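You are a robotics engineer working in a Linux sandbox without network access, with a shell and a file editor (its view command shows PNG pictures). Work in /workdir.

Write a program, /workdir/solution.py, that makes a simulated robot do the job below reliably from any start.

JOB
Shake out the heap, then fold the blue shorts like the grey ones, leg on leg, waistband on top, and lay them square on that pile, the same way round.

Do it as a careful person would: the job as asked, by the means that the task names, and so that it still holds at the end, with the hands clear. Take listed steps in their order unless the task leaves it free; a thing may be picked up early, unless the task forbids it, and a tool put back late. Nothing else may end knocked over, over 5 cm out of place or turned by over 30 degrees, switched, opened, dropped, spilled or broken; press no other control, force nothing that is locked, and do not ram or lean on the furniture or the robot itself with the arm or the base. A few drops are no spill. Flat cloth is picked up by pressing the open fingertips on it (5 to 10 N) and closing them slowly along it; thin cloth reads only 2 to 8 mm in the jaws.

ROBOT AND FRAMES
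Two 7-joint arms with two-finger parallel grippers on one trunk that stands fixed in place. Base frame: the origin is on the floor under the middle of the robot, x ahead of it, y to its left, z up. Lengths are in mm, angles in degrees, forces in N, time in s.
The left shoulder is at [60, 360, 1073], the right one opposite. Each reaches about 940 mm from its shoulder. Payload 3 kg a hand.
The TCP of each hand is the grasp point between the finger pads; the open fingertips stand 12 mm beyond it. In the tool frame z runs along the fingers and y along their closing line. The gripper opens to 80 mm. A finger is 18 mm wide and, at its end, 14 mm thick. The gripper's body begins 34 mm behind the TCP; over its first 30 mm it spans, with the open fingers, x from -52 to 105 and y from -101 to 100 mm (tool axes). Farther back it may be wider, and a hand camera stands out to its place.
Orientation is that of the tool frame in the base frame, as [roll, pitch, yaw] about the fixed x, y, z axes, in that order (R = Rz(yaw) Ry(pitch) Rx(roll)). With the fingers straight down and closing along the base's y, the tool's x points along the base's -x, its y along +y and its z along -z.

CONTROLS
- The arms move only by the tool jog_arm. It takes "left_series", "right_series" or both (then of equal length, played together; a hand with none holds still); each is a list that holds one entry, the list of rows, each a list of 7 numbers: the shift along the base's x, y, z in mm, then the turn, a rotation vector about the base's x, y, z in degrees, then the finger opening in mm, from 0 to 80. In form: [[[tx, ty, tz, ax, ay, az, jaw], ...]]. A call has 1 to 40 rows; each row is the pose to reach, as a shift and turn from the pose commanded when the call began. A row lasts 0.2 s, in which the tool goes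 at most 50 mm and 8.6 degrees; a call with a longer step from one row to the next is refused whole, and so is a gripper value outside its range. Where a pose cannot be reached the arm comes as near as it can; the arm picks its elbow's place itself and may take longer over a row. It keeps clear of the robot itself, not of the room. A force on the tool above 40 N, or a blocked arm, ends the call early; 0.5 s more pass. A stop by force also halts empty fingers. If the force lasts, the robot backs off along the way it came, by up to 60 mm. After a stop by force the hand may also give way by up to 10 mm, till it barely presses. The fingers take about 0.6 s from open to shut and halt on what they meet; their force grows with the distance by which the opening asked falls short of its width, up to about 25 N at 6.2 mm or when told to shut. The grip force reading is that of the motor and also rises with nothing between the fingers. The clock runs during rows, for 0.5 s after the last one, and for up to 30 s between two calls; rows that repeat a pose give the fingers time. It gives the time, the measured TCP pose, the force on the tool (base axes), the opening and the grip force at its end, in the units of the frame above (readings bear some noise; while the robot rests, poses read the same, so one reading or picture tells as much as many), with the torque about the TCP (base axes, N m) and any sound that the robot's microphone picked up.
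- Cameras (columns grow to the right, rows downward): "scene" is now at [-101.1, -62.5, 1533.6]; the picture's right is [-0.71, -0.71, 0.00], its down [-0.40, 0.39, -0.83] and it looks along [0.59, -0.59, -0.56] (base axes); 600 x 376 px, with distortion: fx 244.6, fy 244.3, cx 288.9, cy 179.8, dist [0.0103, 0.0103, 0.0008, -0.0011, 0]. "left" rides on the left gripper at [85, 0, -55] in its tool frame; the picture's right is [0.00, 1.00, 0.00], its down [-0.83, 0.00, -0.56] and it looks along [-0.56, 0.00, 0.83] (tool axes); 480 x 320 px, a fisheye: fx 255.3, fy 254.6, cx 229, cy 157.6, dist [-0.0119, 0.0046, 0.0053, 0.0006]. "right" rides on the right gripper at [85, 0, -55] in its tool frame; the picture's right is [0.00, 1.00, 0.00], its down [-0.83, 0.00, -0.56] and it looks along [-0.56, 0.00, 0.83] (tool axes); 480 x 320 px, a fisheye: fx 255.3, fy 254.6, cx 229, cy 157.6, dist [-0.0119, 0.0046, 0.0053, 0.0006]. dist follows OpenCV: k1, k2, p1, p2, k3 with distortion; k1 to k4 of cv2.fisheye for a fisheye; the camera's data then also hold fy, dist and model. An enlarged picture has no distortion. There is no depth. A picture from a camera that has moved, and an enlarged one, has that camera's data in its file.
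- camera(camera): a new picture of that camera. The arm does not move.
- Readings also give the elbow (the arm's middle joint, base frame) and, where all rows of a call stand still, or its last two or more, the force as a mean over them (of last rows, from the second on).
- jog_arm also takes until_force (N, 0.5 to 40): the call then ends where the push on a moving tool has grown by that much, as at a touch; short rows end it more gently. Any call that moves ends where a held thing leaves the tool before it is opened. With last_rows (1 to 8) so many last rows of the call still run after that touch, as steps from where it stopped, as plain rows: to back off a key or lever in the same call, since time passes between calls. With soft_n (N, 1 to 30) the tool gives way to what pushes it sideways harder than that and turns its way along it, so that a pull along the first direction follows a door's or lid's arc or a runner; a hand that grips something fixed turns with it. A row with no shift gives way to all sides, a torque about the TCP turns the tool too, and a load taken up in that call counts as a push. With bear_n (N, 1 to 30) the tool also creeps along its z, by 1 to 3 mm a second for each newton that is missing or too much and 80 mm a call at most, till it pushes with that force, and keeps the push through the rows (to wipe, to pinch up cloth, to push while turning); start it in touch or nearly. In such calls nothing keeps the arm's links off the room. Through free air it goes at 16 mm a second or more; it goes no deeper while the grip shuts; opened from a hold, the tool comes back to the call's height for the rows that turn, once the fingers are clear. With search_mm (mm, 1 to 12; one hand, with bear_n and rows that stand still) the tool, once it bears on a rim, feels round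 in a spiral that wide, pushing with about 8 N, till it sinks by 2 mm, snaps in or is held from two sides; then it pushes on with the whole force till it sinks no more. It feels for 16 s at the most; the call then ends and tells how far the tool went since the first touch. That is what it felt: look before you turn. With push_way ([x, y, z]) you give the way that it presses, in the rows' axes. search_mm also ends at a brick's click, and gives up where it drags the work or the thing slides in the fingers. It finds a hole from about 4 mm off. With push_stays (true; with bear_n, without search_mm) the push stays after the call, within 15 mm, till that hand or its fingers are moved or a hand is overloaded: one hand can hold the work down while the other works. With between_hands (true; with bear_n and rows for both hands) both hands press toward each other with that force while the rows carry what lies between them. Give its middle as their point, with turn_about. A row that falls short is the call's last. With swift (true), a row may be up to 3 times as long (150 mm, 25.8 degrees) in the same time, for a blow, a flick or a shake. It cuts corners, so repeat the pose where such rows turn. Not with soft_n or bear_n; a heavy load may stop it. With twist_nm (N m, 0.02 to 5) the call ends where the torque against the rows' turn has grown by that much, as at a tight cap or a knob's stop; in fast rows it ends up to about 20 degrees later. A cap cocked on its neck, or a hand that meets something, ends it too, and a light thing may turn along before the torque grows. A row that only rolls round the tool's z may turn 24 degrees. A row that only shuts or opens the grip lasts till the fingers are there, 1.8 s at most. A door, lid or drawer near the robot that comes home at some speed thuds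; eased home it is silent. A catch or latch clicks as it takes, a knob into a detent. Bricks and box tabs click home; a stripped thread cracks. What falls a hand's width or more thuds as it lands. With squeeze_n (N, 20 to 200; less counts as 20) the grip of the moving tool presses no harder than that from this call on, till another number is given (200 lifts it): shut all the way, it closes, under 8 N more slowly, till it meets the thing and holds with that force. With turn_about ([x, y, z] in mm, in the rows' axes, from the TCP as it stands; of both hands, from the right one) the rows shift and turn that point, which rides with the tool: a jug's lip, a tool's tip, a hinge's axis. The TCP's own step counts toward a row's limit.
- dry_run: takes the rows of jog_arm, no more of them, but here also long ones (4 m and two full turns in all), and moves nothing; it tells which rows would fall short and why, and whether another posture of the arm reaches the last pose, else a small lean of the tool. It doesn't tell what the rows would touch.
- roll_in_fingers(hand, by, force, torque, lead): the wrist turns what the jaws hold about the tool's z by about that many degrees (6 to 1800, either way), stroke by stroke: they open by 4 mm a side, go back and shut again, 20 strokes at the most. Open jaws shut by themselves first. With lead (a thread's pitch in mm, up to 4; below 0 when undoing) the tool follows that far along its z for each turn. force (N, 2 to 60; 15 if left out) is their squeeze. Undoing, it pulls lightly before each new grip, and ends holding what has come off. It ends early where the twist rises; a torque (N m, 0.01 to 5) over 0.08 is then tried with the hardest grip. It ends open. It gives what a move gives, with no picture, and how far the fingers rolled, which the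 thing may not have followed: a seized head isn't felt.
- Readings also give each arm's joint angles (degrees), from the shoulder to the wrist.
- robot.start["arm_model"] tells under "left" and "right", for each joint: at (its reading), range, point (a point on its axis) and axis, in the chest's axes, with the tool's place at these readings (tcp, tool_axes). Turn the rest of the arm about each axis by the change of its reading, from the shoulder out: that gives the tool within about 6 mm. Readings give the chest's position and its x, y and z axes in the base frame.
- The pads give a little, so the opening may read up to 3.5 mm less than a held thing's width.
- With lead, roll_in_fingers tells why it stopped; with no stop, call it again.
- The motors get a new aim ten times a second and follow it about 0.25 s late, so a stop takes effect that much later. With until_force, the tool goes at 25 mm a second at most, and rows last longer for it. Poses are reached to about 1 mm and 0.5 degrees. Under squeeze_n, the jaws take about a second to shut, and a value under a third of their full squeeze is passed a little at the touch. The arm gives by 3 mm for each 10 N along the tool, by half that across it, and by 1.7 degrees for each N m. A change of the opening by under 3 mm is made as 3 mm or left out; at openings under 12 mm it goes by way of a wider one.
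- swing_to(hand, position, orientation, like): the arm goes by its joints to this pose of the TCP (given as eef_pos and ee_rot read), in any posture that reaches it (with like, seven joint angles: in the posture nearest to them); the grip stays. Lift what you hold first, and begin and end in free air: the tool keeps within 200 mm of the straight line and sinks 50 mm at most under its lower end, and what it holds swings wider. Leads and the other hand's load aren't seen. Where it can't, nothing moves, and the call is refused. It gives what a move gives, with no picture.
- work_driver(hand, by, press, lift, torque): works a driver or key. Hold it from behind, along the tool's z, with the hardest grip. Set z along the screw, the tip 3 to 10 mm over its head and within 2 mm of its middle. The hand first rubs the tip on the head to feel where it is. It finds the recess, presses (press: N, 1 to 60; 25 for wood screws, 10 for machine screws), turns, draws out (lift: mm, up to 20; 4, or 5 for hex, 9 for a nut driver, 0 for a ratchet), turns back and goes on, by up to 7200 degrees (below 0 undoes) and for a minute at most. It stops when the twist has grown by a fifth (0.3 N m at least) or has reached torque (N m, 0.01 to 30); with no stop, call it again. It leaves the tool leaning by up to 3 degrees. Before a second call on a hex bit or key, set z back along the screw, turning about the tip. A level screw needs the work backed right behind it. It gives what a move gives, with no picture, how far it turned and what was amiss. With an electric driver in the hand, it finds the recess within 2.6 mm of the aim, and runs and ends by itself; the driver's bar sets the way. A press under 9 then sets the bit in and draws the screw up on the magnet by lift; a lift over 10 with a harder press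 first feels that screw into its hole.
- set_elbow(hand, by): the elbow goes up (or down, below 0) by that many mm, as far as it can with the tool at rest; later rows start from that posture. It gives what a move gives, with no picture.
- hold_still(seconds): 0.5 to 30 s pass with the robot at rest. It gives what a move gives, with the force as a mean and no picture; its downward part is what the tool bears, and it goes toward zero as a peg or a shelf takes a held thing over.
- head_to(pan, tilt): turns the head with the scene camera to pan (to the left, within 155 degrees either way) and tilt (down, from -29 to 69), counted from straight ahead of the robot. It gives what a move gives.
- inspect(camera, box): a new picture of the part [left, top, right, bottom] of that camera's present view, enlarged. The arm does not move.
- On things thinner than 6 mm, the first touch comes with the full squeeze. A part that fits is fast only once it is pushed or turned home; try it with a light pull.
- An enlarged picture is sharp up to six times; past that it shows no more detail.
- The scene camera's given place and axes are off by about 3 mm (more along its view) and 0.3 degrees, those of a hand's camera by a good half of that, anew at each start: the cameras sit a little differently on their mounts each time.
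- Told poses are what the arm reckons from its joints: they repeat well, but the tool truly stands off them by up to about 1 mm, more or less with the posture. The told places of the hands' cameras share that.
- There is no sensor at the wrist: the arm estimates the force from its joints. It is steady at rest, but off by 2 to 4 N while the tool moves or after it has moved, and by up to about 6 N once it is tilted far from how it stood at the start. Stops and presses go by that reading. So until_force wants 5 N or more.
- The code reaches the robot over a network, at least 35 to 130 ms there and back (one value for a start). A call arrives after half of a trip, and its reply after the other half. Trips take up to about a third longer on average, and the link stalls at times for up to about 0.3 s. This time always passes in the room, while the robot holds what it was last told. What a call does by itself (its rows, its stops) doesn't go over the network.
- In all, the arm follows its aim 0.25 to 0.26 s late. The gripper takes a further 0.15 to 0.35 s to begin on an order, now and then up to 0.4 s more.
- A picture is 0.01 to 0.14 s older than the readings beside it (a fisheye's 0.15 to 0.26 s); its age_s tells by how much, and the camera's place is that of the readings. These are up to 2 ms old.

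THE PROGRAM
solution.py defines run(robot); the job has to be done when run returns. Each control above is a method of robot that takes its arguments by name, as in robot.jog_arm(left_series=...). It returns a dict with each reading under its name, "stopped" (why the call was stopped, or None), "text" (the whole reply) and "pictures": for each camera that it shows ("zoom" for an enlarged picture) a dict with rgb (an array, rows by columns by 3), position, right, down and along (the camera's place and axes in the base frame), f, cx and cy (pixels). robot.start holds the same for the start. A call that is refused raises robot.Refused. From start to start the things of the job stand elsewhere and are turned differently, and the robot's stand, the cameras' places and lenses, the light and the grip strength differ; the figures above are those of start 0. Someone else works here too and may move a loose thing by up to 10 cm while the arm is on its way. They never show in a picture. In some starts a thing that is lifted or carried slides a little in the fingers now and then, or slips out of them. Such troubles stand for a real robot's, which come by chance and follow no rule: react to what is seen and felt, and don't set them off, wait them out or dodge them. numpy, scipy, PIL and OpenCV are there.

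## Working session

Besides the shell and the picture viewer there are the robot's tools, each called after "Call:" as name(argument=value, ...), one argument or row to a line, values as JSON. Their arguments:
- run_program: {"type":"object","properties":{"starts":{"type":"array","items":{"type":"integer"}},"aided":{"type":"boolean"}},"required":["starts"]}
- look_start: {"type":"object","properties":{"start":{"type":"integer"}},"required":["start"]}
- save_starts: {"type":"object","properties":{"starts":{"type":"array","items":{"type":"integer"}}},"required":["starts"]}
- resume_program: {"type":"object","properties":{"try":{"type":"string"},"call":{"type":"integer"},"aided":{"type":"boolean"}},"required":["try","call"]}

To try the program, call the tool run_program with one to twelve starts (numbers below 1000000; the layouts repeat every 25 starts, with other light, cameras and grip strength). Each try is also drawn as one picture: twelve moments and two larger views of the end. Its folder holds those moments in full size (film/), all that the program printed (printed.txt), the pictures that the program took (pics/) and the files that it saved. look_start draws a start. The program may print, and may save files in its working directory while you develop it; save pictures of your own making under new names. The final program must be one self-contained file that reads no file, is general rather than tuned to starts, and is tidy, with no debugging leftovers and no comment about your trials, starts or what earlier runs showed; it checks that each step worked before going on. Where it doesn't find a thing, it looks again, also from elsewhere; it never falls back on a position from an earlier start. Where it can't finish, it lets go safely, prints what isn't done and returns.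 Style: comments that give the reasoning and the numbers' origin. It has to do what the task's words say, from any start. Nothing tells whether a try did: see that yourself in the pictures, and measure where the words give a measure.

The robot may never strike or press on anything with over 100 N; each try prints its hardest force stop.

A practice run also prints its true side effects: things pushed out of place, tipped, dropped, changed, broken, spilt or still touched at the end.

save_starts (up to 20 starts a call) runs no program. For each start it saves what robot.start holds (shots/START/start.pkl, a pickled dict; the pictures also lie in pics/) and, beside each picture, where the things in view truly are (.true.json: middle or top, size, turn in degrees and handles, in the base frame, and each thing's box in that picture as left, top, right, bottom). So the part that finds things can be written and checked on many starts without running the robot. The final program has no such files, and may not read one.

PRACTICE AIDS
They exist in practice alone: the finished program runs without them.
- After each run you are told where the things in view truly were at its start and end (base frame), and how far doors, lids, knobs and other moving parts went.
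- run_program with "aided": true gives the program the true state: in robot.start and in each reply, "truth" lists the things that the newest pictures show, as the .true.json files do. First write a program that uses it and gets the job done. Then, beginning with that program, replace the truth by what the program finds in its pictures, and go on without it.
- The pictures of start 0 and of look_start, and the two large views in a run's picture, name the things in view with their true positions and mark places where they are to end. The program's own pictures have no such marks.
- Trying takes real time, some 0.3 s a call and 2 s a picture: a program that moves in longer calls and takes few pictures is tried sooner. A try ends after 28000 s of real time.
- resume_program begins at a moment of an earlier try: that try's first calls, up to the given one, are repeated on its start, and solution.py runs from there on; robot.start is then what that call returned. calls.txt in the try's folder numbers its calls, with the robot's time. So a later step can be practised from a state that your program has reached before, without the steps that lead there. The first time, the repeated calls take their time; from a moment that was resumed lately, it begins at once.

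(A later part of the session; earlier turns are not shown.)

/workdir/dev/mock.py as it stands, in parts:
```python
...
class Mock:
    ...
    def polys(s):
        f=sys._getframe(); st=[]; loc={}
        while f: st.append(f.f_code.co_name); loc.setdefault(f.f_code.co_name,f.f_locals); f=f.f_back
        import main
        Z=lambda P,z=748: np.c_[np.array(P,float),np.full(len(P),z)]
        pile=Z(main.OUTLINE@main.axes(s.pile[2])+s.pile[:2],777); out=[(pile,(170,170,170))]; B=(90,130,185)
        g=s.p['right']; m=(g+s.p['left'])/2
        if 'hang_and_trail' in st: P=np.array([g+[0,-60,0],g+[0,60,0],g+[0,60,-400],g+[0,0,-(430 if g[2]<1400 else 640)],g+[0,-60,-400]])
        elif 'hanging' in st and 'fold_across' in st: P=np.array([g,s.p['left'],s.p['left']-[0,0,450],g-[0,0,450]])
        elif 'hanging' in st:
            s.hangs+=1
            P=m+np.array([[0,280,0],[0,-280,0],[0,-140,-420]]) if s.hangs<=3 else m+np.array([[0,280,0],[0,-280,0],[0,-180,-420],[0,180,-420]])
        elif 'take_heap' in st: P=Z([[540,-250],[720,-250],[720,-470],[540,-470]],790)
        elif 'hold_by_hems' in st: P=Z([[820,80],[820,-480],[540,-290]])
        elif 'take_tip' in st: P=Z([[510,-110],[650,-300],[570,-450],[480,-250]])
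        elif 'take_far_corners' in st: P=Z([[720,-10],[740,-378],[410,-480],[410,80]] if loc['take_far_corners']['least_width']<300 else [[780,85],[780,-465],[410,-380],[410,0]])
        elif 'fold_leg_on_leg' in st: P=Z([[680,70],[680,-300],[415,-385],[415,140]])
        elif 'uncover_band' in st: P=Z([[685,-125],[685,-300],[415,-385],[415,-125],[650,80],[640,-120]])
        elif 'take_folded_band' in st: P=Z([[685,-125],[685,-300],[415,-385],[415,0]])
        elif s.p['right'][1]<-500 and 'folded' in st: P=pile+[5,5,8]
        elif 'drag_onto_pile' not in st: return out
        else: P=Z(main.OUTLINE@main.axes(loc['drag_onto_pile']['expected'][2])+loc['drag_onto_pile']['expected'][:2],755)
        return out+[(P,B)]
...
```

```bash
cd /workdir && sed -n 1,520p dev/main.py
```

```text
"""Shake out the blue shorts, fold them like the grey ones and lay them on that pile."""
import cv2
import numpy as np
from scipy import ndimage as ndi
from scipy.interpolate import CubicHermiteSpline
from scipy.optimize import minimize
from scipy.spatial import cKDTree
from scipy.spatial.transform import Rotation as Rot, Slerp

LEFT, RIGHT = HANDS = ('left', 'right')
SHOULDER = {LEFT: np.array([60, 360, 1073.]), RIGHT: np.array([60, -360, 1073.])}
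OUTWARD = {LEFT: 1, RIGHT: -1}
PARK = {LEFT: [480, 280, 1000, -90, 0, 0], RIGHT: [480, -600, 1000, 90, 0, 0]}
WRIST_NEAR, WRIST_FAR = 262, 694

TABLE = 745.
TABLE_X, TABLE_Y = (405, 1185), (-1075, 100)
PILE_TOP = TABLE + 32
OUTLINE = np.array([(-131, 140), (131, 140), (131, -44), (69, -65), (66, -140), (-95, -140), (-131, -122)], float)

SEAM_DROP = 78
TILT = 12
SKEW = 0
LAY = 0
BITE, SLIDE, OPENING, TIP = 28, 20, 50, 12
FOLD_HEADING = 30
ATTEMPTS = 5


class Trouble(Exception):
    """A step did not work; the text says how that showed."""


# ---------------------------------------------------------------- geometry

def unit(v):
    return np.asarray(v, float) / np.linalg.norm(v)


def bearing(v):
    return float(np.degrees(np.arctan2(v[1], v[0])))


def along(angle):
    return np.array([np.cos(np.radians(angle)), np.sin(np.radians(angle))])


def axes(angle):
    return np.array([along(angle), along(angle + 90)])


def wrap(angle, period=360.):
    return (angle + period / 2) % period - period / 2


def frame(angles):
    a = np.atleast_2d(angles).astype(float)
    return (Rot.from_euler('z', a[:, :1], degrees=True) * Rot.from_euler('y', 180, degrees=True)
            * Rot.from_euler('XY', a[:, 1:] * [1, -1], degrees=True))


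def wrist_distance(hand, place, fingers):
    centre = place - 207 * fingers - SHOULDER[hand]
    ahead = (centre * fingers).sum(-1)
    return np.hypot(ahead, np.linalg.norm(centre - ahead[..., None] * fingers, axis=-1) - 88)


def reachable_turns(hand, poses):
    turns, places = frame(poses[:, 3:]), poses[:, :3]
    fingers = turns.apply([0, 0, 1])
    out = (places - SHOULDER[hand]) * [1, 1, 0]
    axis = np.cross(out / np.linalg.norm(out, axis=1)[:, None], [0, 0, 1])
    way = np.where(wrist_distance(hand, places, fingers) < WRIST_NEAR, -1, 1)
    lean = (way[:, None] * np.radians(np.arange(0, 70, .25)))[..., None]
    leaned = (fingers[:, None] * np.cos(lean) + np.cross(axis, fingers)[:, None] * np.sin(lean)
              + (axis * (axis * fingers).sum(1)[:, None])[:, None] * (1 - np.cos(lean)))
    reach = wrist_distance(hand, places[:, None], leaned)
    lack = np.maximum(reach - WRIST_FAR, WRIST_NEAR - reach).clip(0) + 25 * abs(lean[..., 0]) * (reach > WRIST_FAR)
    return Rot.from_rotvec(axis * lean[np.arange(len(poses)), lack.argmin(1)]) * turns


def side_lean(hand, spot, yaw, tip, least=0):
    place = np.array([*spot, TABLE + 14])
    sides = np.arange(least, 22.) if least or along(yaw) @ (place - SHOULDER[hand])[:2] > 0 else -np.arange(38.)
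    fingers = frame(np.c_[np.full_like(sides, yaw), np.full_like(sides, tip), sides]).apply([0, 0, 1])
    reach = wrist_distance(hand, place, fingers)
    if reach.min() > WRIST_FAR + 12:
        raise Trouble(f'the cloth at {np.round(spot)} is out of the {hand} hand\'s reach')
    return sides[np.maximum(reach, WRIST_FAR - 2).argmin()]


# ---------------------------------------------------------------- arms

class Arms:
    def __init__(self, robot):
        self.robot, self.state = robot, robot.start
        self.jaw = {h: 0. if self.width(h) < 15 else min(80., round(self.width(h))) for h in HANDS}
        self.angles = {h: np.array([wrap(bearing(-self.turn(h).apply([1, 0, 0])) + 45 * OUTWARD[h])
                                    - 45 * OUTWARD[h], 0, 0]) for h in HANDS}

    def place(self, hand):
        return np.array(self.state[hand + '_eef_pos'], float)

    def turn(self, hand):
        return Rot.from_euler('xyz', self.state[hand + '_ee_rot'], degrees=True)

    def width(self, hand):
        return self.state[hand + '_width']

    def holds(self, hand):
        return self.jaw[hand] == 0 and self.width(hand) > .8

    def span(self):
        return float(np.linalg.norm(self.place(LEFT) - self.place(RIGHT)))

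    def check_hold(self, hands):
        for hand in hands:
            if not self.holds(hand):
                raise Trouble(f'the {hand} hand has lost the cloth')

    def play(self, tracks, **options):
        series = {}
        for hand, (places, turns, jaws) in tracks.items():
            rows = np.c_[places - self.place(hand), (turns * self.turn(hand).inv()).as_rotvec(degrees=True), jaws]
            series[hand + '_series'] = [rows.tolist()]
            self.jaw[hand] = jaws[-1]
        self.state = self.robot.jog_arm(**series, **options)
        return self.state['stopped']

    def shift(self, offsets, jaws=None, **options):
        return self.play({h: (self.place(h) + np.array(o, float), Rot.concatenate([self.turn(h)] * len(o)),
                              np.full(len(o), self.jaw[h]) if jaws is None else np.array(jaws, float))
                          for h, o in offsets.items()}, **options)

    def go(self, ways, speed=45., jaw=None):
        fine = {}
        for hand, way in ways.items():
            knots = [np.r_[self.place(hand), self.angles[hand]]]
            for point in [way] if np.isscalar(way[0]) else way:
                knots.append(np.r_[point, knots[-1][len(point):]])
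            t = np.linspace(0, len(knots) - 1, 20 * len(knots) - 19)
            poses = np.stack([np.interp(t, np.arange(len(knots)), c) for c in np.transpose(knots)], 1)
            turns = reachable_turns(hand, poses)
            start_error = (self.turn(hand) * turns[0].inv()).as_rotvec()
            fine[hand] = poses, Rot.from_rotvec(np.outer((1 - t).clip(0), start_error)) * turns
        needs = [np.maximum(np.linalg.norm(np.diff(poses[:, :3], axis=0), axis=1) / speed,
                            np.degrees((turns[1:] * turns[:-1].inv()).magnitude()) / 8.2)
                 for poses, turns in fine.values()]
        clock = np.r_[0, np.cumsum(np.max(needs, 0) + 1e-6)]
        count = int(np.ceil(clock[-1]))
        steps = np.r_[.35, .7, np.ones(count - 2), .7, .35] if count > 2 else np.ones(count)
        times = np.minimum(np.cumsum(steps) / steps.sum() * clock[-1], clock[-1])
        for first in range(0, len(times), 39):
            part = times[max(first - 1, 0):first + 39]
            poses = {h: np.stack([np.interp(part, clock, c) for c in fine[h][0].T], 1) for h in fine}
            stopped = self.play({h: (poses[h][:, :3], Slerp(clock, fine[h][1])(part),
                                     np.full(len(part), float(self.jaw[h] if jaw is None else jaw))) for h in fine})
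            for hand in fine:
                self.angles[hand] = poses[hand][-1, 3:]
            if stopped:
                raise Trouble(stopped[:90])
            for hand in fine:
                if np.linalg.norm(poses[hand][-1, :3] - self.place(hand)) > 15:
                    raise Trouble(f'the {hand} arm fell short of {poses[hand][-1].round()}')

    def both(self, points, middle=None, span=None, speed=45.):
        middle = (self.place(LEFT)[1] + self.place(RIGHT)[1]) / 2 if middle is None else middle
        span = self.span() if span is None else span
        self.go({h: [[x, middle + OUTWARD[h] * span / 2, TABLE + z] for x, z in points] for h in HANDS}, speed)
        self.check_hold(HANDS)

    def park(self, hands=HANDS):
        self.go({h: [[*self.place(h)[:2], max(self.place(h)[2], TABLE + 130)], PARK[h]] for h in hands}, jaw=80)

    def reset(self, hand):
        rise = np.clip(TABLE + 150 - self.place(hand)[2], 0, 150)
        self.shift({hand: np.outer(np.arange(1, 5) / 4, [0, 0, rise])})
        self.state = self.robot.swing_to(hand=hand, position=[500, -90 + 330 * OUTWARD[hand], TABLE + 450],
                                         orientation=[180, 0, 180], like=self.robot.start[hand + '_joint angles'])
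        self.angles[hand] = np.zeros(3)

    def fingertip_height(self, hand):
        half = self.width(hand) / 2 + 14
        corners = self.turn(hand).apply([[x, y, 12] for x in (-9, 9) for y in (-half, half)])
        return self.place(hand)[2] + corners[:, 2].min() - TABLE

    def pinch(self, hand, press, slide):
        opening = self.jaw[hand]
        closed = np.array([0, 1, 1, 1] if slide is None else [0, .2, .4, .6, .8, 1, 1, 1])
        rows, jaws = np.outer(closed, [0, 0, 0] if slide is None else [*slide, -2]), opening * (1 - closed)
        for _ in range(3):
            self.shift({hand: [[0, 0, -4 * i] for i in range(1, 17)]}, until_force=5)
            touch = self.place(hand)[2]
            if slide is not None or self.fingertip_height(hand) < 1.2 and not self.angles[hand][1]:
                relief = .6 + .3 * max(self.state[hand + '_contact_force'][2], 0)
                stopped = self.shift({hand: rows + [0, 0, relief]}, jaws, squeeze_n=30)
            else:
                stopped = self.shift({hand: rows}, jaws, squeeze_n=30, bear_n=press, push_way=[0, 0, -1])
            if not stopped:
                break
            if self.width(hand) < 25:
                self.shift({hand: [[0, 0, 1]] * 2}, [0, 0], squeeze_n=30)
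                break
            self.shift({hand: [[0, 0, max(2, touch + 10 - self.place(hand)[2])]]}, [opening])
        return self.holds(hand)

    def take(self, grips, opening, press, ground=TABLE, slide=None):
        """grips[hand] = (spot, yaw, tip, least side lean)"""
        ways = {}
        for hand, (spot, yaw, tip, least) in grips.items():
            angles = [yaw, tip, side_lean(hand, spot, yaw, tip, least)]
            ways[hand] = [[*self.place(hand)[:2], max(self.place(hand)[2], ground + 100)],
                          [*spot, ground + 110, *angles], [*spot, ground + 36, *angles]]
        self.go(ways, jaw=opening)
        return [hand for hand in grips if not self.pinch(hand, press, slide)]

    def release(self, hands, opening=80, away=(0, 0, 100)):
        self.shift({h: [[0, 0, 0]] for h in hands}, [opening])
        self.go({h: self.place(h) + away for h in hands})

    def shake(self, hands, way=(.5, 0, .85)):
        self.go({h: self.place(h) + np.multiply(way, 40) for h in hands})
        offsets = [np.multiply(way, a) for a in (0, -80, -80, 0, 0, -80, -80, -40, -40)]
        self.shift({h: offsets for h in hands}, swift=True)
        self.check_hold(hands)

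    def tighten(self, most, ease):
        self.shift({h: [[0, OUTWARD[h] * 5 * i, 0] for i in range(1, most // 10 + 1)] for h in HANDS}, until_force=6)
        taut = self.span()
        self.check_hold(HANDS)
        self.shift({h: [[0, -OUTWARD[h] * ease, 0]] for h in HANDS})
        return taut

    def hold_up(self, x, middle, height, span):
        gap = (self.place(LEFT) - self.place(RIGHT))[:2]
        span = min(span, np.linalg.norm(gap) - 10)
        self.go({h: [[*(self.place(h)[:2] - OUTWARD[h] * .03 * gap), max(self.place(h)[2], TABLE + 130)],
                     [x, middle + OUTWARD[h] * span / 2, TABLE + height,
                      self.angles[h][0] + wrap(90 - bearing(gap)), 0, max(self.angles[h][2], 0)]] for h in HANDS})
        self.check_hold(HANDS)


# ---------------------------------------------------------------- eyes

def project(picture, points):
    offset = np.asarray(points, float) - picture['position']
    x, y, z = (offset @ np.array(picture[k]) for k in ('right', 'down', 'along'))
    k = picture.get('dist')
    if picture.get('model') == 'fisheye':
        radius = np.hypot(x, y) + 1e-9
        angle = np.arctan2(radius, z)
        scale = angle * np.polyval([*k[::-1], 1], angle ** 2) / radius
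        u, v = x * scale, y * scale
    else:
        u, v = x / np.maximum(z, 1e-3), y / np.maximum(z, 1e-3)
        if k is not None and len(k) == 5:
            r2 = u * u + v * v
            gain = np.polyval([k[4], k[1], k[0], 1], r2)
            u, v = (u * gain + 2 * k[2] * u * v + k[3] * (r2 + 2 * u * u),
                    v * gain + k[2] * (r2 + 2 * v * v) + 2 * k[3] * u * v)
    return np.stack([picture['f'] * u + picture['cx'], picture.get('fy', picture['f']) * v + picture['cy']], -1)


def blueness(picture, points):
    pixels = np.clip(project(picture, points), -1e4, 1e4).astype(np.float32)
    rgb = cv2.GaussianBlur(picture['rgb'].astype(np.float32), (0, 0), .8) + 3
    return cv2.remap(np.log(rgb[..., 2] / rgb[..., 0]), pixels[..., 0], pixels[..., 1], cv2.INTER_LINEAR,
                     borderValue=np.nan)


def plane(xs, ys, z, step=2.):
    x, y = np.meshgrid(np.arange(*xs, step), np.arange(*ys, step), indexing='ij')
    return np.stack([x, y, np.full_like(x, z)], -1)


def largest(mask):
    labels, count = ndi.label(ndi.binary_opening(mask))
    if not count:
        return labels > 0
    return ndi.binary_fill_holes(labels == 1 + np.bincount(labels.ravel())[1:].argmax())


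def tip_of(points, way, inset):
    reach = points @ way
    tip = points[reach > reach.max() - 6].mean(0)
    inward = unit(points[np.linalg.norm(points - tip, axis=1) < 60].mean(0) - tip)
    return tip + inset * inward, bearing(-inward)


def far_corners(points):
    heading = 0.
    for depth in 120, 70, 70:
        ahead = points @ along(heading)
        far = points[ahead > ahead.max() - depth]
        left, right = (far[(far @ along(heading + turn)).argmax()] for turn in (35, -35))
        heading = np.clip(wrap(bearing(left - right) - 90), -35, 35)
    return left, right


def outline_contrast(score, corner, step, pose):
    edges = np.roll(OUTLINE, -1, 0) - OUTLINE
    total = 0.
    for start, edge in zip(OUTLINE, edges):
        normal = unit([edge[1], -edge[0]])
        line = start + np.arange(2, np.linalg.norm(edge), 4)[:, None] * unit(edge)
        for depth in np.arange(-11, 12, 2):
            cells = ((line + depth * normal) @ axes(pose[2]) + pose[:2] - corner) / step
            total += np.sign(depth) * ndi.map_coordinates(score, cells.T, order=1).sum()
    return total / (6 * np.linalg.norm(edges, axis=1).sum() / 4)


def fit_outline(score, grid, headings):
    """Pose (x, y, heading) of the folded outline in a map that is 1 on the garment and 0 beside it."""
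    corner, step = grid[0, 0, :2], grid[1, 0, 0] - grid[0, 0, 0]
    coarse, best = score[::2, ::2].astype(np.float32), (-np.inf,)
    half = int(215 / step / 2)
    for heading in headings:
        shape = np.zeros((2 * half + 1,) * 2, np.uint8)
        cv2.fillPoly(shape, [np.round((OUTLINE @ axes(heading))[:, ::-1] / step / 2 + half).astype(np.int32)], 1)
        rim = ndi.binary_dilation(shape, iterations=5) & ~shape.astype(bool)
        match = cv2.filter2D(coarse, -1, shape / shape.sum() - rim / rim.sum(), borderType=cv2.BORDER_CONSTANT)
        cell = np.unravel_index(match.argmax(), match.shape)
        best = max(best, (match[cell], *(corner + 2 * step * np.array(cell)), heading))
    start = np.array(best[1:])
    fine = minimize(lambda pose: -outline_contrast(score, corner, step, pose), start, method='Nelder-Mead',
                    options=dict(initial_simplex=np.vstack([start, start + np.diag([5, 5, 2])]), xatol=.2, fatol=1e-3))
    return fine.x, -fine.fun


class Eyes:
    def __init__(self, robot, arms):
        self.robot, self.arms = robot, arms
        self.scene = robot.start['pictures'].get('scene')
        self.grey = {}

    def turn_head(self, pan, tilt=42):
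        self.arms.state = self.robot.head_to(pan=pan, tilt=tilt)
        self.scene = self.robot.camera(camera='scene')['pictures']['scene']
        if 'scene' not in self.grey:
            colour = blueness(self.scene, plane(TABLE_X, TABLE_Y, TABLE, 4))
            wood = np.nanpercentile(colour, 30)
            self.grey['scene'] = np.median(colour[(colour > wood + .45) & (colour < wood + .9)])

    def zoom(self, points):
        pixels = project(self.scene, points.reshape(-1, 3))
        box = np.clip([pixels.min(0), pixels.max(0)], 0, self.scene['rgb'].shape[1::-1])
        return self.robot.inspect(camera='scene', box=box.astype(int).ravel().tolist())['pictures']['zoom']

    def blue(self, grid):
        mask = largest(blueness(self.zoom(grid), grid) > self.grey['scene'] + .22)
        if mask.sum() < 500:
            raise Trouble('the blue shorts are not in view')
        return mask

    def on_table(self, height=3, xs=(TABLE_X[0] + 2, 1000), ys=(-650, 160)):
        grid = plane(xs, ys, TABLE + height)
        return grid[self.blue(grid)][:, :2]

    def hanging(self, top, across, half_width, settle):
        """Outline of cloth that hangs from the point top: rows of (offset along across, drop)."""
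        self.arms.state = self.robot.hold_still(seconds=settle)
        drop, offset = np.meshgrid(np.arange(0, top[2] - TABLE + 60, 3), np.arange(-half_width, half_width, 3.),
                                   indexing='ij')
        mask = self.blue(top + offset[..., None] * [*across, 0] - drop[..., None] * [0, 0, 1])
        return np.c_[offset[mask], drop[mask]]

    def from_above(self, spot, height):
        yaw = bearing(spot - SHOULDER[RIGHT][:2]) + 180
        camera = frame([yaw, 0, -24]).apply([85, 0, -55])[0]
        lifted = [*self.arms.place(RIGHT)[:2], max(self.arms.place(RIGHT)[2], TABLE + 150)]
        self.arms.go({RIGHT: [lifted, [*(np.r_[spot, TABLE + 440] - camera), yaw, 0, -24]]}, jaw=80)
        picture = self.robot.camera(camera=RIGHT)['pictures'][RIGHT]
        grid = plane((max(spot[0] - 300, TABLE_X[0] - 20), spot[0] + 300), (spot[1] - 330, spot[1] + 330), height)
        return grid, blueness(picture, grid)

    def pile(self):
        for spot in np.array([[620., -740], [620, -450], [800, -700]]):
            for _ in range(3):
                grid, colour = self.from_above(spot, PILE_TOP)
                wood = np.nanpercentile(colour, 30)
                colour = np.nan_to_num(colour, nan=wood) - wood
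                score = np.clip(colour / .55, 0, 1) * (ndi.uniform_filter(colour > 1.05, 25, float) < .8)
                pose, contrast = fit_outline(score, grid, range(-180, 180, 4))
                if contrast < .3:
                    break
                if np.linalg.norm(pose[:2] - spot) < 60:
                    self.grey[RIGHT] = wood + np.median(colour[np.linalg.norm(grid[..., :2] - pose[:2], axis=-1) < 90])
                    print(f'pile at {pose.round(1)}, contrast {contrast:.2f}')
                    return pose
                spot = pose[:2]
        raise Trouble('the grey pile is not to be seen')

    def blue_from_above(self, spot, height):
        grid, colour = self.from_above(np.array(spot, float), height)
        mask = largest(colour > self.grey.get(RIGHT, np.nanpercentile(colour, 30) + .65) + .22)
        if mask.sum() < 500:
            raise Trouble('the blue shorts are not in view')
        return grid, mask

    def search(self):
        try:
            spots = [self.on_table(25, (TABLE_X[0] + 2, 1100), (-700, 160)).mean(0)]
        except Trouble:
            spots = []
        for spot in spots + [(620, -760), (620, -300)]:
            try:
                return self.blue_from_above(spot, TABLE + 25)
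            except Trouble:
                continue
        raise Trouble('the blue shorts are nowhere on the table')

    def folded(self, expected, height):
        grid, mask = self.blue_from_above(expected[:2], height)
        pose, _ = fit_outline(mask.astype(float), grid, expected[2] + np.arange(-32, 33, 4))
        return pose, grid[mask][:, :2]


# ---------------------------------------------------------------- shaking out

def take_tip(arms, eyes, hand, way):
    for inset in 25, 40, 55:
        spot, yaw = tip_of(eyes.on_table(), np.array(way), inset)
        usual = 0 if way[0] else -90 * OUTWARD[hand]
        if not arms.take({hand: (spot, usual + wrap(yaw - usual, 180), 0, 0)}, 70, 6):
            return
        arms.release([hand], away=(0, 0, 150))
    raise Trouble('a corner of the shorts could not be pinched')


def take_heap(arms, eyes, untouched):
    for grasp in untouched, False, False, False:
        arms.go({LEFT: PARK[LEFT], RIGHT: [*PARK[RIGHT][:3], 0, 0, 0]}, jaw=80)
        grid, mask = eyes.search()
        if grasp:
            spot = (grid[mask][:, :2].min(0) + grid[mask][:, :2].max(0)) / 2
            arms.go({RIGHT: [*spot, TABLE + 155, 0, 0, 0]})
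            arms.go({RIGHT: [*spot, TABLE + 65]}, 25)
            arms.shift({RIGHT: [[0, 0, 0]]}, [0], squeeze_n=30)
        else:
            depth = ndi.distance_transform_edt(mask & (grid[..., 0] > TABLE_X[0]) & (grid[..., 1] < TABLE_Y[1]))
            arms.take({RIGHT: (grid[depth == depth.max()][0, :2], 0, 0, 0)}, 80, 8, PILE_TOP)
        if arms.holds(RIGHT):
            return
        arms.release([RIGHT])
    raise Trouble('the heap could not be gripped')


def hang_and_trail(arms, eyes, height):
    arms.go({RIGHT: [arms.place(RIGHT) + [0, 0, 150], [590, -80, TABLE + height, 90, 0, 0]]})
    arms.shake([RIGHT], (0, 0, 1))
    top = arms.place(RIGHT)
    across = along(bearing(top - eyes.scene['position']) + 90)
    length = min(eyes.hanging(top, across, 250, .5)[:, 1].max(), height)
    print(f'hanging from one hand: {length:.0f} mm long')
    arms.go({RIGHT: [[570, 50, TABLE + min(length + 20, height)], [570, 50, TABLE + length - 50],
                     [570, -530, TABLE + min(240, .4 * length)]]}, 35)
    return length


def hold_by_hems(arms, eyes, ease):
    for _ in range(3):
        arms.hold_up(*((480, -210, 475) if ease < 10 else (520, -200, 505)), 470)
        taut = arms.tighten(260, ease)
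        arms.shake(HANDS)
        offset, drop = eyes.hanging((arms.place(LEFT) + arms.place(RIGHT)) / 2, (0, 1), 400, 1.5).T
        bottom, aside = np.ptp(offset[drop > drop.max() - 100]), offset[drop > drop.max() - 20].mean()
        print(f'two corners held: {taut:.0f} mm apart, hanging {drop.max():.0f} mm deep, '
              f'{bottom:.0f} mm wide at the bottom, lowest {aside:.0f} mm off the middle')
        if taut < 540 or drop.max() < 340:
            break
        if bottom > 262:
            return taut
        if abs(aside) < 80:
            break
        arms.both([(410, 470), (440, 420), (820, 55)], 80 - arms.span() / 2, speed=35)
        hand = LEFT if aside > 0 else RIGHT
        arms.release([hand])
        take_tip(arms, eyes, hand, (-1, 0))
        ease = 45
    return None


def find_hems(arms, eyes):
    hang_and_trail(arms, eyes, 535)
    for _ in range(6):
        arms.go({RIGHT: [570, -450, TABLE + 70]}, 35)
        arms.release([RIGHT], away=(0, 0, 120))
        take_tip(arms, eyes, RIGHT, (0, 1))
        if hang_and_trail(arms, eyes, 705) > 560:
            take_tip(arms, eyes, LEFT, (0, 1))
            taut = hold_by_hems(arms, eyes, 5)
            if taut:
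                return taut
            let_go_left(arms)
            hang_and_trail(arms, eyes, 705)
    raise Trouble('the two hems could not be found')


def let_go_left(arms):
    arms.both([(540, 540)], -100, min(arms.span(), 320))
    arms.release([LEFT], away=(0, 100, 0))
    arms.park([LEFT])


def edge_grips(left, right, inset, aside=(18, 18)):
    across = unit(left - right)
    heading = wrap(bearing(across) - 90)
    return {hand: (corner - inset * along(heading) - OUTWARD[hand] * side * across,
                   heading - 90 * OUTWARD[hand], 4 * OUTWARD[hand], 0)
            for hand, corner, side in zip(HANDS, (left, right), aside)}


def take_far_corners(arms, eyes, least_width, height=3):
    for deeper in 0, 10, 20:
        points = eyes.on_table(height)
        left, right = far_corners(points)
        width = np.linalg.norm(left - right)
        bulge = ((points - left) @ along(bearing(left - right) - 90)).max()
        print(f'far corners {left} {right}: {width:.0f} mm apart, edge bulges {bulge:.0f} mm')
        if width < least_width:
```

```bash
cd /workdir && sed -n 520,760p dev/main.py; rm -f /tmp/mock/*; python3 dev/mock.py 0 3 2>&1 | tail -30; grep '>>' /tmp/mock/log.txt | tail -40
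```

```text
        if width < least_width:
            raise Trouble(f'the far edge is only {width:.0f} mm wide')
        if not arms.take(edge_grips(left, right, 20 + deeper), 70, 10):
            return width, bulge
        arms.release(HANDS)
        arms.park()
    raise Trouble('the corners could not be pinched')


def lay_down_and_take_far_end(arms, eyes, middle, span, least_width):
    arms.both([(765, 480), (700, 405), (545, 315), (430, 205), (470, 130), (545, 55)], middle, span, 35)
    arms.release(HANDS)
    arms.park()
    return take_far_corners(arms, eyes, least_width)


def shake_out(arms, eyes):
    taut = find_hems(arms, eyes)
    for _ in range(3):
        width, bulge = lay_down_and_take_far_end(arms, eyes, 110 - (taut - 90) / 2, taut - 90, 220)
        arms.hold_up(480, -190, 525, 300)
        taut = arms.tighten(90, 3)
        arms.shake(HANDS)
        print(f'waistband held: {taut:.0f} mm between the hands')
        if 340 < width < 400 and 315 < taut < 365 and bulge < 25:
            return
        lay_down_and_take_far_end(arms, eyes, -190, None, 380)
        taut = hold_by_hems(arms, eyes, 45)
        if not taut:
            break
    raise Trouble('the waistband does not come out straight')


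# ---------------------------------------------------------------- folding

def fold_leg_on_leg(arms, eyes):
    arms.both([(800, 480), (770, 390), (600, 310), (375, 120), (355, 45)], -190, speed=35)
    arms.both([(335, 200), (320, 310)], -125, speed=35)
    arms.both([(395, 285), (460, 242), (548, 168), (618, 78), (645, 28)], speed=30)
    arms.release(HANDS, 50, (20, 0, 90))
    for deeper in 0, 10, 20:
        arms.park()
        points = eyes.on_table(5)
        left, right = far_corners(points[points[:, 0] > points[:, 0].max() - 45])
        width, across = np.linalg.norm(left - right), unit(left - right)
        heading = wrap(bearing(across) - 90)
        print(f'waistband lies {width:.0f} mm wide at {left} {right}')
        if not 340 < width < 390:
            raise Trouble(f'the waistband lies {width:.0f} mm wide')
        ahead, aside = axes(heading) @ (points - (left + right) / 2).T
        reach = min(aside[abs(ahead + SEAM_DROP) < 6].max(), width / 2 + 33) - 15 - deeper
        middle = (left + right) / 2 - SEAM_DROP * along(heading)
        if not arms.take({RIGHT: (middle + reach * across, heading, 0, 0)}, 50, 6):
            break
        arms.release([RIGHT])
    else:
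        raise Trouble('the side seam could not be pinched')
    arc = [[*(middle + (11 + (reach - 11) * np.cos(t)) * across - 70 * np.sin(t) * along(heading)), TABLE + 36 + 115 * np.sin(t),
            heading, -20 * t / np.pi, 0] for t in np.linspace(0, np.pi, 9)]
    arms.go({RIGHT: arc}, 30)
    arms.check_hold([RIGHT])
    arms.release([RIGHT], 40, (*(-55 * across), -6))
    arms.park([RIGHT])
    return np.r_[right, heading]


def uncover_band(arms, eyes, corner):
    ahead, aside = axes(corner[2]) @ (eyes.on_table(5) - corner[:2]).T
    edge = ahead[abs(aside - 250) < 8].max(initial=-np.inf)
    print(f'upper leg ends {-edge:.0f} mm short of the waistband')
    if edge > -90:
        grip, goal = corner[:2] + [[edge - 18, 250], [-160, 220]] @ axes(corner[2])
        if not arms.take({LEFT: (grip, corner[2] - 90, 4, 0)}, 60, 8):
            arms.go({LEFT: [[*(.7 * grip + .3 * goal), TABLE + 55], [*goal, TABLE + 45]]}, 30)
        arms.release([LEFT], 50, (-20, 0, 90))
        arms.park([LEFT])


def take_folded_band(arms, eyes, corner):
    for deeper in 0, 8, 16:
        local = (eyes.on_table(8) - corner[:2]) @ axes(corner[2]).T
        fold, ends = corner[:2] + far_corners(local[(local[:, 1] > -18) & (local[:, 1] < 205)]) @ axes(corner[2])
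        width = np.linalg.norm(fold - ends)
        print(f'folded waistband: {width:.0f} mm wide at {fold} {ends}')
        if not 140 < width < 215:
            raise Trouble(f'the folded waistband is {width:.0f} mm wide')
        grips = edge_grips(fold, ends, 22 + deeper, (18, 24))
        if not any(arms.take({hand: (*grips[hand][:3], 17)}, opening, 10) or arms.width(hand) < 4
                   for hand, opening in ((RIGHT, 76), (LEFT, 70))):
            return
        arms.release(HANDS, 60)
        arms.park()
    raise Trouble('the folded waistband could not be pinched')


def fold_across(arms, eyes):
    end = np.array([725, -30.])

    def carry(points, span, speed=45, heading=FOLD_HEADING):
        ways = {hand: [] for hand in HANDS}
        for ahead, height, tilt in points:
            cos, sin = along(tilt)
            for hand in HANDS:
                x, y, z = [ahead, -height * sin - SKEW * tilt / TILT, height] + OUTWARD[hand] * span / 2 * np.array([sin * cos, cos * cos, sin])
                ways[hand].append([*(end + [x, y] @ axes(heading)), TABLE + z, heading - 90 * OUTWARD[hand] - tilt, 0, 17])
        arms.go(ways, speed)
        arms.check_hold(HANDS)

    arms.go({h: arms.place(h) + [-30, 0, 115] for h in HANDS})
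    span = np.linalg.norm((arms.place(LEFT) - arms.place(RIGHT))[:2]) - 4
    arms.go({h: [520, -110 + OUTWARD[h] * span / 2, TABLE + 525, -90 * OUTWARD[h], 0, 17] for h in HANDS})
    span = arms.tighten(40, 3) - 6
    print(f'folded waistband held: {span:.0f} mm between the hands')
    carry([(-180, 525, TILT)], span)
    arms.shake(HANDS, (*(.5 * along(FOLD_HEADING)), .85))
    if LAY:
        carry([(-180, 455, TILT)], span, 30)
        carry([(-180, 520, TILT)], span, 30)
    carry([(70, 505, TILT)], span, 25 if LAY else 45)
    carry([(70, 440, TILT), (30, 380, .85 * TILT), (-130, 300, .3 * TILT), (-335, 250, 0)] if LAY < 2 else
          [(25, 445, TILT), (-25, 385, .85 * TILT), (-155, 305, .3 * TILT), (-335, 250, 0)], span, 30)
    carry([(-245, 230, 0), (-180, 205, 0), (-95, 145, 0), (-25, 70, 0), (0, 28, 0)], span, 25)
    arms.release(HANDS, 50, (*(20 * along(FOLD_HEADING)), 90))
    arms.park([LEFT])
    return np.r_[end + [-105, -35] @ axes(FOLD_HEADING), FOLD_HEADING]


def overhang(points, pose):
    local = (points - pose[:2]) @ axes(pose[2]).T
    low, high = np.percentile(local, [.1, 99.9], axis=0)
    return np.array([OUTLINE.min(0) - low, high - OUTLINE.max(0)])


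def check_neat(points, pose, most):
    out = overhang(points, pose)
    inner = np.array([(u, v) for u in range(-110, 111, 10) for v in range(-110, 121, 10) if u < 45 or v > -25])
    bare = (cKDTree(points).query(pose[:2] + inner @ axes(pose[2]))[0] > 4).sum()
    text = f'edges out by {out.ravel().round()} mm (near, right, far, left), {bare} cm2 bare'
    print(text)
    if abs(out.sum(0)).max() > 24 or abs(out).max() > most or bare > 6:
        raise Trouble('the shorts do not lie neatly: ' + text)


def measure(eyes, expected):
    pose, points = eyes.folded(expected, TABLE + 10)
    pose[:2] += np.diff(overhang(points, pose), axis=0)[0] / 2 @ axes(pose[2])
    print(f'folded shorts at {pose.round(1)}')
    print(f'edges out by {overhang(points, pose).ravel().round()}')
    return pose, (points - pose[:2]) @ axes(pose[2]).T


def spread_legs(arms, pose, local):
    left = np.percentile(local[:, 1], 99.9)
    ahead = local[local[:, 1] < left - 240, 0].max() - 28
    edge = local[abs(local[:, 0] - ahead) < 8, 1].min()
    spot = pose[:2] + [ahead, edge + 15] @ axes(pose[2])
    way = np.clip(305 - (left - edge) + 10, 15, 60)
    print(f'legs {left - edge:.0f} mm out at {ahead:.0f}, drawn by {way:.0f}')
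    arms.go({RIGHT: [[*spot, TABLE + 110, pose[2] + 90, 0, 0], [*spot, TABLE + 36]]}, jaw=0)
    arms.shift({RIGHT: [[0, 0, -4 * i] for i in range(1, 9)]}, until_force=5)
    arms.shift({RIGHT: np.outer(np.r_[np.linspace(0, way, 8), way], [*along(pose[2] - 90), 0])}, bear_n=5, push_way=[0, 0, -1])
    arms.go({RIGHT: arms.place(RIGHT) + [0, 0, 60]})


def pat_smooth(arms, pose):
    for spot in pose[:2] + [(-112, -85), (-112, 5), (-112, 95), (-45, 90), (25, 90)] @ axes(pose[2]):
        lifted = [*arms.place(RIGHT)[:2], max(arms.place(RIGHT)[2], PILE_TOP + 70)]
        arms.go({RIGHT: [lifted, [*spot, PILE_TOP + 70, pose[2], 0, 0], [*spot, PILE_TOP + 42]]}, jaw=35)
        arms.shift({RIGHT: [[0, 0, -4 * i] for i in range(1, 8)]}, until_force=7)


def drag_onto_pile(arms, eyes, expected):
    pile = eyes.pile()
    pose, points = eyes.folded(expected, TABLE + 10)
    pose[:2] += np.diff(overhang(points, pose), axis=0)[0] / 2 @ axes(pose[2])
    print(f'folded shorts at {pose.round(1)}')
    check_neat(points, pose, 13)
    local = (points - pose[:2]) @ axes(pose[2]).T
    aside = local[local[:, 0] < local[:, 0].min() + 40, 1].min() + 32
    grip = np.array([local[abs(local[:, 1] - aside) < 8, 0].min() + BITE, aside])
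    slide = SLIDE * along(pose[2])
    if arms.take({RIGHT: (pose[:2] + grip @ axes(pose[2]) - slide, pose[2] + 90, TIP, 0)}, OPENING, 10, TABLE + 10, slide):
        raise Trouble('the folded shorts could not be pinched')
    arm = grip - [-20, 17]
    hitch = np.linalg.norm(arm) + 10300 / np.linalg.norm(arm)
    first, last = pose[2] + bearing(arm), pile[2] + bearing(arm) - 1
    goal = pile[:2] + (grip + [-9, -5]) @ axes(pile[2])
    ends = [arms.place(RIGHT)[:2] - hitch * along(first), goal - (hitch + 70) * along(last)]
    length = np.linalg.norm(ends[1] - ends[0])
    curve = CubicHermiteSpline([0, 1], ends, [length * along(first), length * along(last)])
    way = []
    for t in np.linspace(0, 1, 17):
        turn = wrap(bearing(curve(t, 1)) - first)
        way.append([*(curve(t) + hitch * along(first + turn)), TABLE + 62, pose[2] + 90 + turn, 20, 0])
    arms.go({RIGHT: way + [[*goal, PILE_TOP + 28]]}, 20)
    arms.check_hold([RIGHT])
    arms.release([RIGHT], 60, (*(25 * along(last)), 110))
    pose, points = eyes.folded(pile, PILE_TOP + 8)
    print(f'before patting: off by {(pose - pile).round(1)}, edges out by {overhang(points, pile).ravel().round()}')
    pat_smooth(arms, pose)
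    pose, points = eyes.folded(pile, PILE_TOP + 8)
    print(f'on the pile: off by {(pose - pile).round(1)}, edges out by {overhang(points, pile).ravel().round()}')
    check_neat(points, pile, 20)


def put_down(arms):
    holder = next((hand for hand in (RIGHT, LEFT) if arms.holds(hand)), None)
    for hand in sorted(HANDS, key=lambda hand: hand == holder):
        if hand != holder:
            arms.shift({hand: [[0, 0, 0]]}, [80])
        arms.reset(hand)
        if hand == holder:
            arms.go({hand: [[560, -100, TABLE + 680, -90 * OUTWARD[hand], 0, 0],
                            [640, -140, TABLE + 500], [640, -200, TABLE + 110]]})
            arms.release([hand])
        arms.park([hand])


def run(robot):
    arms = Arms(robot)
    eyes = Eyes(robot, arms)
    eyes.turn_head(-15)
    for attempt in range(ATTEMPTS):
        try:
            take_heap(arms, eyes, attempt == 0)
            shake_out(arms, eyes)
            corner = fold_leg_on_leg(arms, eyes)
            uncover_band(arms, eyes, corner)
            take_folded_band(arms, eyes, corner)
            drag_onto_pile(arms, eyes, fold_across(arms, eyes))
            return
        except (Trouble, robot.Refused) as trouble:
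            print('trouble:', trouble)
        try:
            put_down(arms)
        except (Trouble, robot.Refused) as trouble:
            print('trouble in putting down:', trouble)
t 193.6 ['STOP slow']
total 193.60000000000008 91
t 193.6 ['STOP slow', 'STOP slow']
total 193.60000000000008 91
>> variant 0 {}
>> hanging from one hand: 429 mm long
>> hanging from one hand: 627 mm long
>> two corners held: 562 mm apart, hanging 414 mm deep, 135 mm wide at the bottom, lowest -133 mm off the middle
>> two corners held: 612 mm apart, hanging 414 mm deep, 135 mm wide at the bottom, lowest -134 mm off the middle
>> two corners held: 612 mm apart, hanging 414 mm deep, 135 mm wide at the bottom, lowest -134 mm off the middle
>> hanging from one hand: 627 mm long
>> STOP slow
>> variant 3 {}
>> hanging from one hand: 426 mm long
>> hanging from one hand: 624 mm long
>> two corners held: 563 mm apart, hanging 414 mm deep, 135 mm wide at the bottom, lowest -133 mm off the middle
>> two corners held: 612 mm apart, hanging 414 mm deep, 135 mm wide at the bottom, lowest -134 mm off the middle
>> two corners held: 612 mm apart, hanging 414 mm deep, 135 mm wide at the bottom, lowest -134 mm off the middle
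>> hanging from one hand: 624 mm long
>> STOP slow
```

```bash
cd /workdir && sed -i 's/if s.hangs<=3 else/if s.hangs<=1 else/' dev/mock.py && rm -f /tmp/mock/*; python3 dev/mock.py 0 7 2>&1 | tail -30; grep '>>' /tmp/mock/log.txt | tail -50
```

```text
  swing left [ 16. -19.  -0. 121.  -0.  78.  15.] 0
  swing right [ -8. -21.   0. 123.   0.  79.  -8.] 0
t 264.4 ['trouble: the folded waistband is 40 mm wide', 'STOP restart']
total 264.4000000000002 122
  swing left [ 16. -19.  -0. 121.  -0.  78.  15.] 0
  swing right [ -8. -21.   0. 123.   0.  79.  -8.] 0
t 269.0 ['trouble: the folded waistband is 40 mm wide', 'STOP restart', 'trouble: the folded waistband is 228 mm wide', 'STOP restart']
total 269.0000000000001 124
>> variant 0 {}
>> hanging from one hand: 429 mm long
>> hanging from one hand: 627 mm long
>> two corners held: 562 mm apart, hanging 414 mm deep, 135 mm wide at the bottom, lowest -133 mm off the middle
>> two corners held: 612 mm apart, hanging 420 mm deep, 405 mm wide at the bottom, lowest 1 mm off the middle
>> far corners [719. -12.] [ 741. -374.]: 363 mm apart, edge bulges 3 mm
>> waistband held: 350 mm between the hands
>> waistband lies 366 mm wide at [677.  70.] [ 679. -296.]
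>> upper leg ends 35 mm short of the waistband
>> folded waistband: 170 mm wide at [ 679. -124.] [ 681. -294.]
>> fold {'TILT': 4, 'LAY': 0, 'SKEW': 10}
>> folded waistband held: 138 mm between the hands
>> folded shorts at [ 651.6 -111.5   29.9]
>> edges out by [-0.  0. -0.  0.]
>> folded waistband: 40 mm wide at [ 679. -124.] [ 681. -164.]
>> trouble: the folded waistband is 40 mm wide
>> STOP restart
>> variant 7 {}
>> hanging from one hand: 429 mm long
>> hanging from one hand: 621 mm long
>> two corners held: 564 mm apart, hanging 414 mm deep, 135 mm wide at the bottom, lowest -133 mm off the middle
>> two corners held: 612 mm apart, hanging 420 mm deep, 402 mm wide at the bottom, lowest 0 mm off the middle
>> far corners [721. -12.] [ 741. -376.]: 365 mm apart, edge bulges 2 mm
>> waistband held: 350 mm between the hands
>> waistband lies 364 mm wide at [679.  68.] [ 679. -296.]
>> upper leg ends 36 mm short of the waistband
>> folded waistband: 170 mm wide at [ 681. -126.] [ 681. -296.]
>> fold {'TILT': 12, 'LAY': 1, 'SKEW': 30}
>> folded waistband held: 138 mm between the hands
>> folded shorts at [ 651.6 -111.5   29.9]
>> edges out by [-0.  0. -0.  0.]
>> folded waistband: 228 mm wide at [475. -28.] [ 681. -126.]
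>> trouble: the folded waistband is 228 mm wide
>> STOP restart
```

```bash
cd /workdir && sed -i "s/elif 'take_folded_band' in st: P=/elif 'take_folded_band' in st and 'drag_onto_pile' not in st: P=/" dev/mock.py && rm -f /tmp/mock/*; python3 dev/mock.py 0 7 2>&1 | tail -30; grep '>>' /tmp/mock/log.txt | tail -22
```

```text
t 390.6 []
total 390.60000000000025 174
t 390.2 []
total 390.20000000000016 174
>> upper leg ends 36 mm short of the waistband
>> folded waistband: 170 mm wide at [ 681. -126.] [ 681. -296.]
>> fold {'TILT': 8, 'LAY': 2, 'SKEW': 30}
>> folded waistband held: 138 mm between the hands
>> folded shorts at [ 651.6 -111.5   29.9]
>> edges out by [-0.  0. -0.  0.]
>> folded waistband: 186 mm wide at [697.  74.] [789. -88.]
>> fold {'TILT': 12, 'LAY': 1, 'SKEW': 10}
>> folded waistband held: 154 mm between the hands
>> folded shorts at [ 651.6 -111.5   29.9]
>> edges out by [-0.  0. -0.  0.]
>> folded waistband: 186 mm wide at [697.  74.] [789. -88.]
>> fold {'TILT': 4, 'LAY': 0, 'SKEW': 30}
>> folded waistband held: 154 mm between the hands
>> folded shorts at [ 651.6 -111.5   29.9]
>> edges out by [-0.  0. -0.  0.]
>> legs 281 mm out at 40, drawn by 34
>> folded shorts at [ 651.9 -111.6   30. ]
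>> edges out by [ 0. -0.  0. -0.]
>> legs 280 mm out at 39, drawn by 35
>> folded shorts at [ 651.8 -111.6   30.1]
>> edges out by [0. 0. 0. 0.]
```

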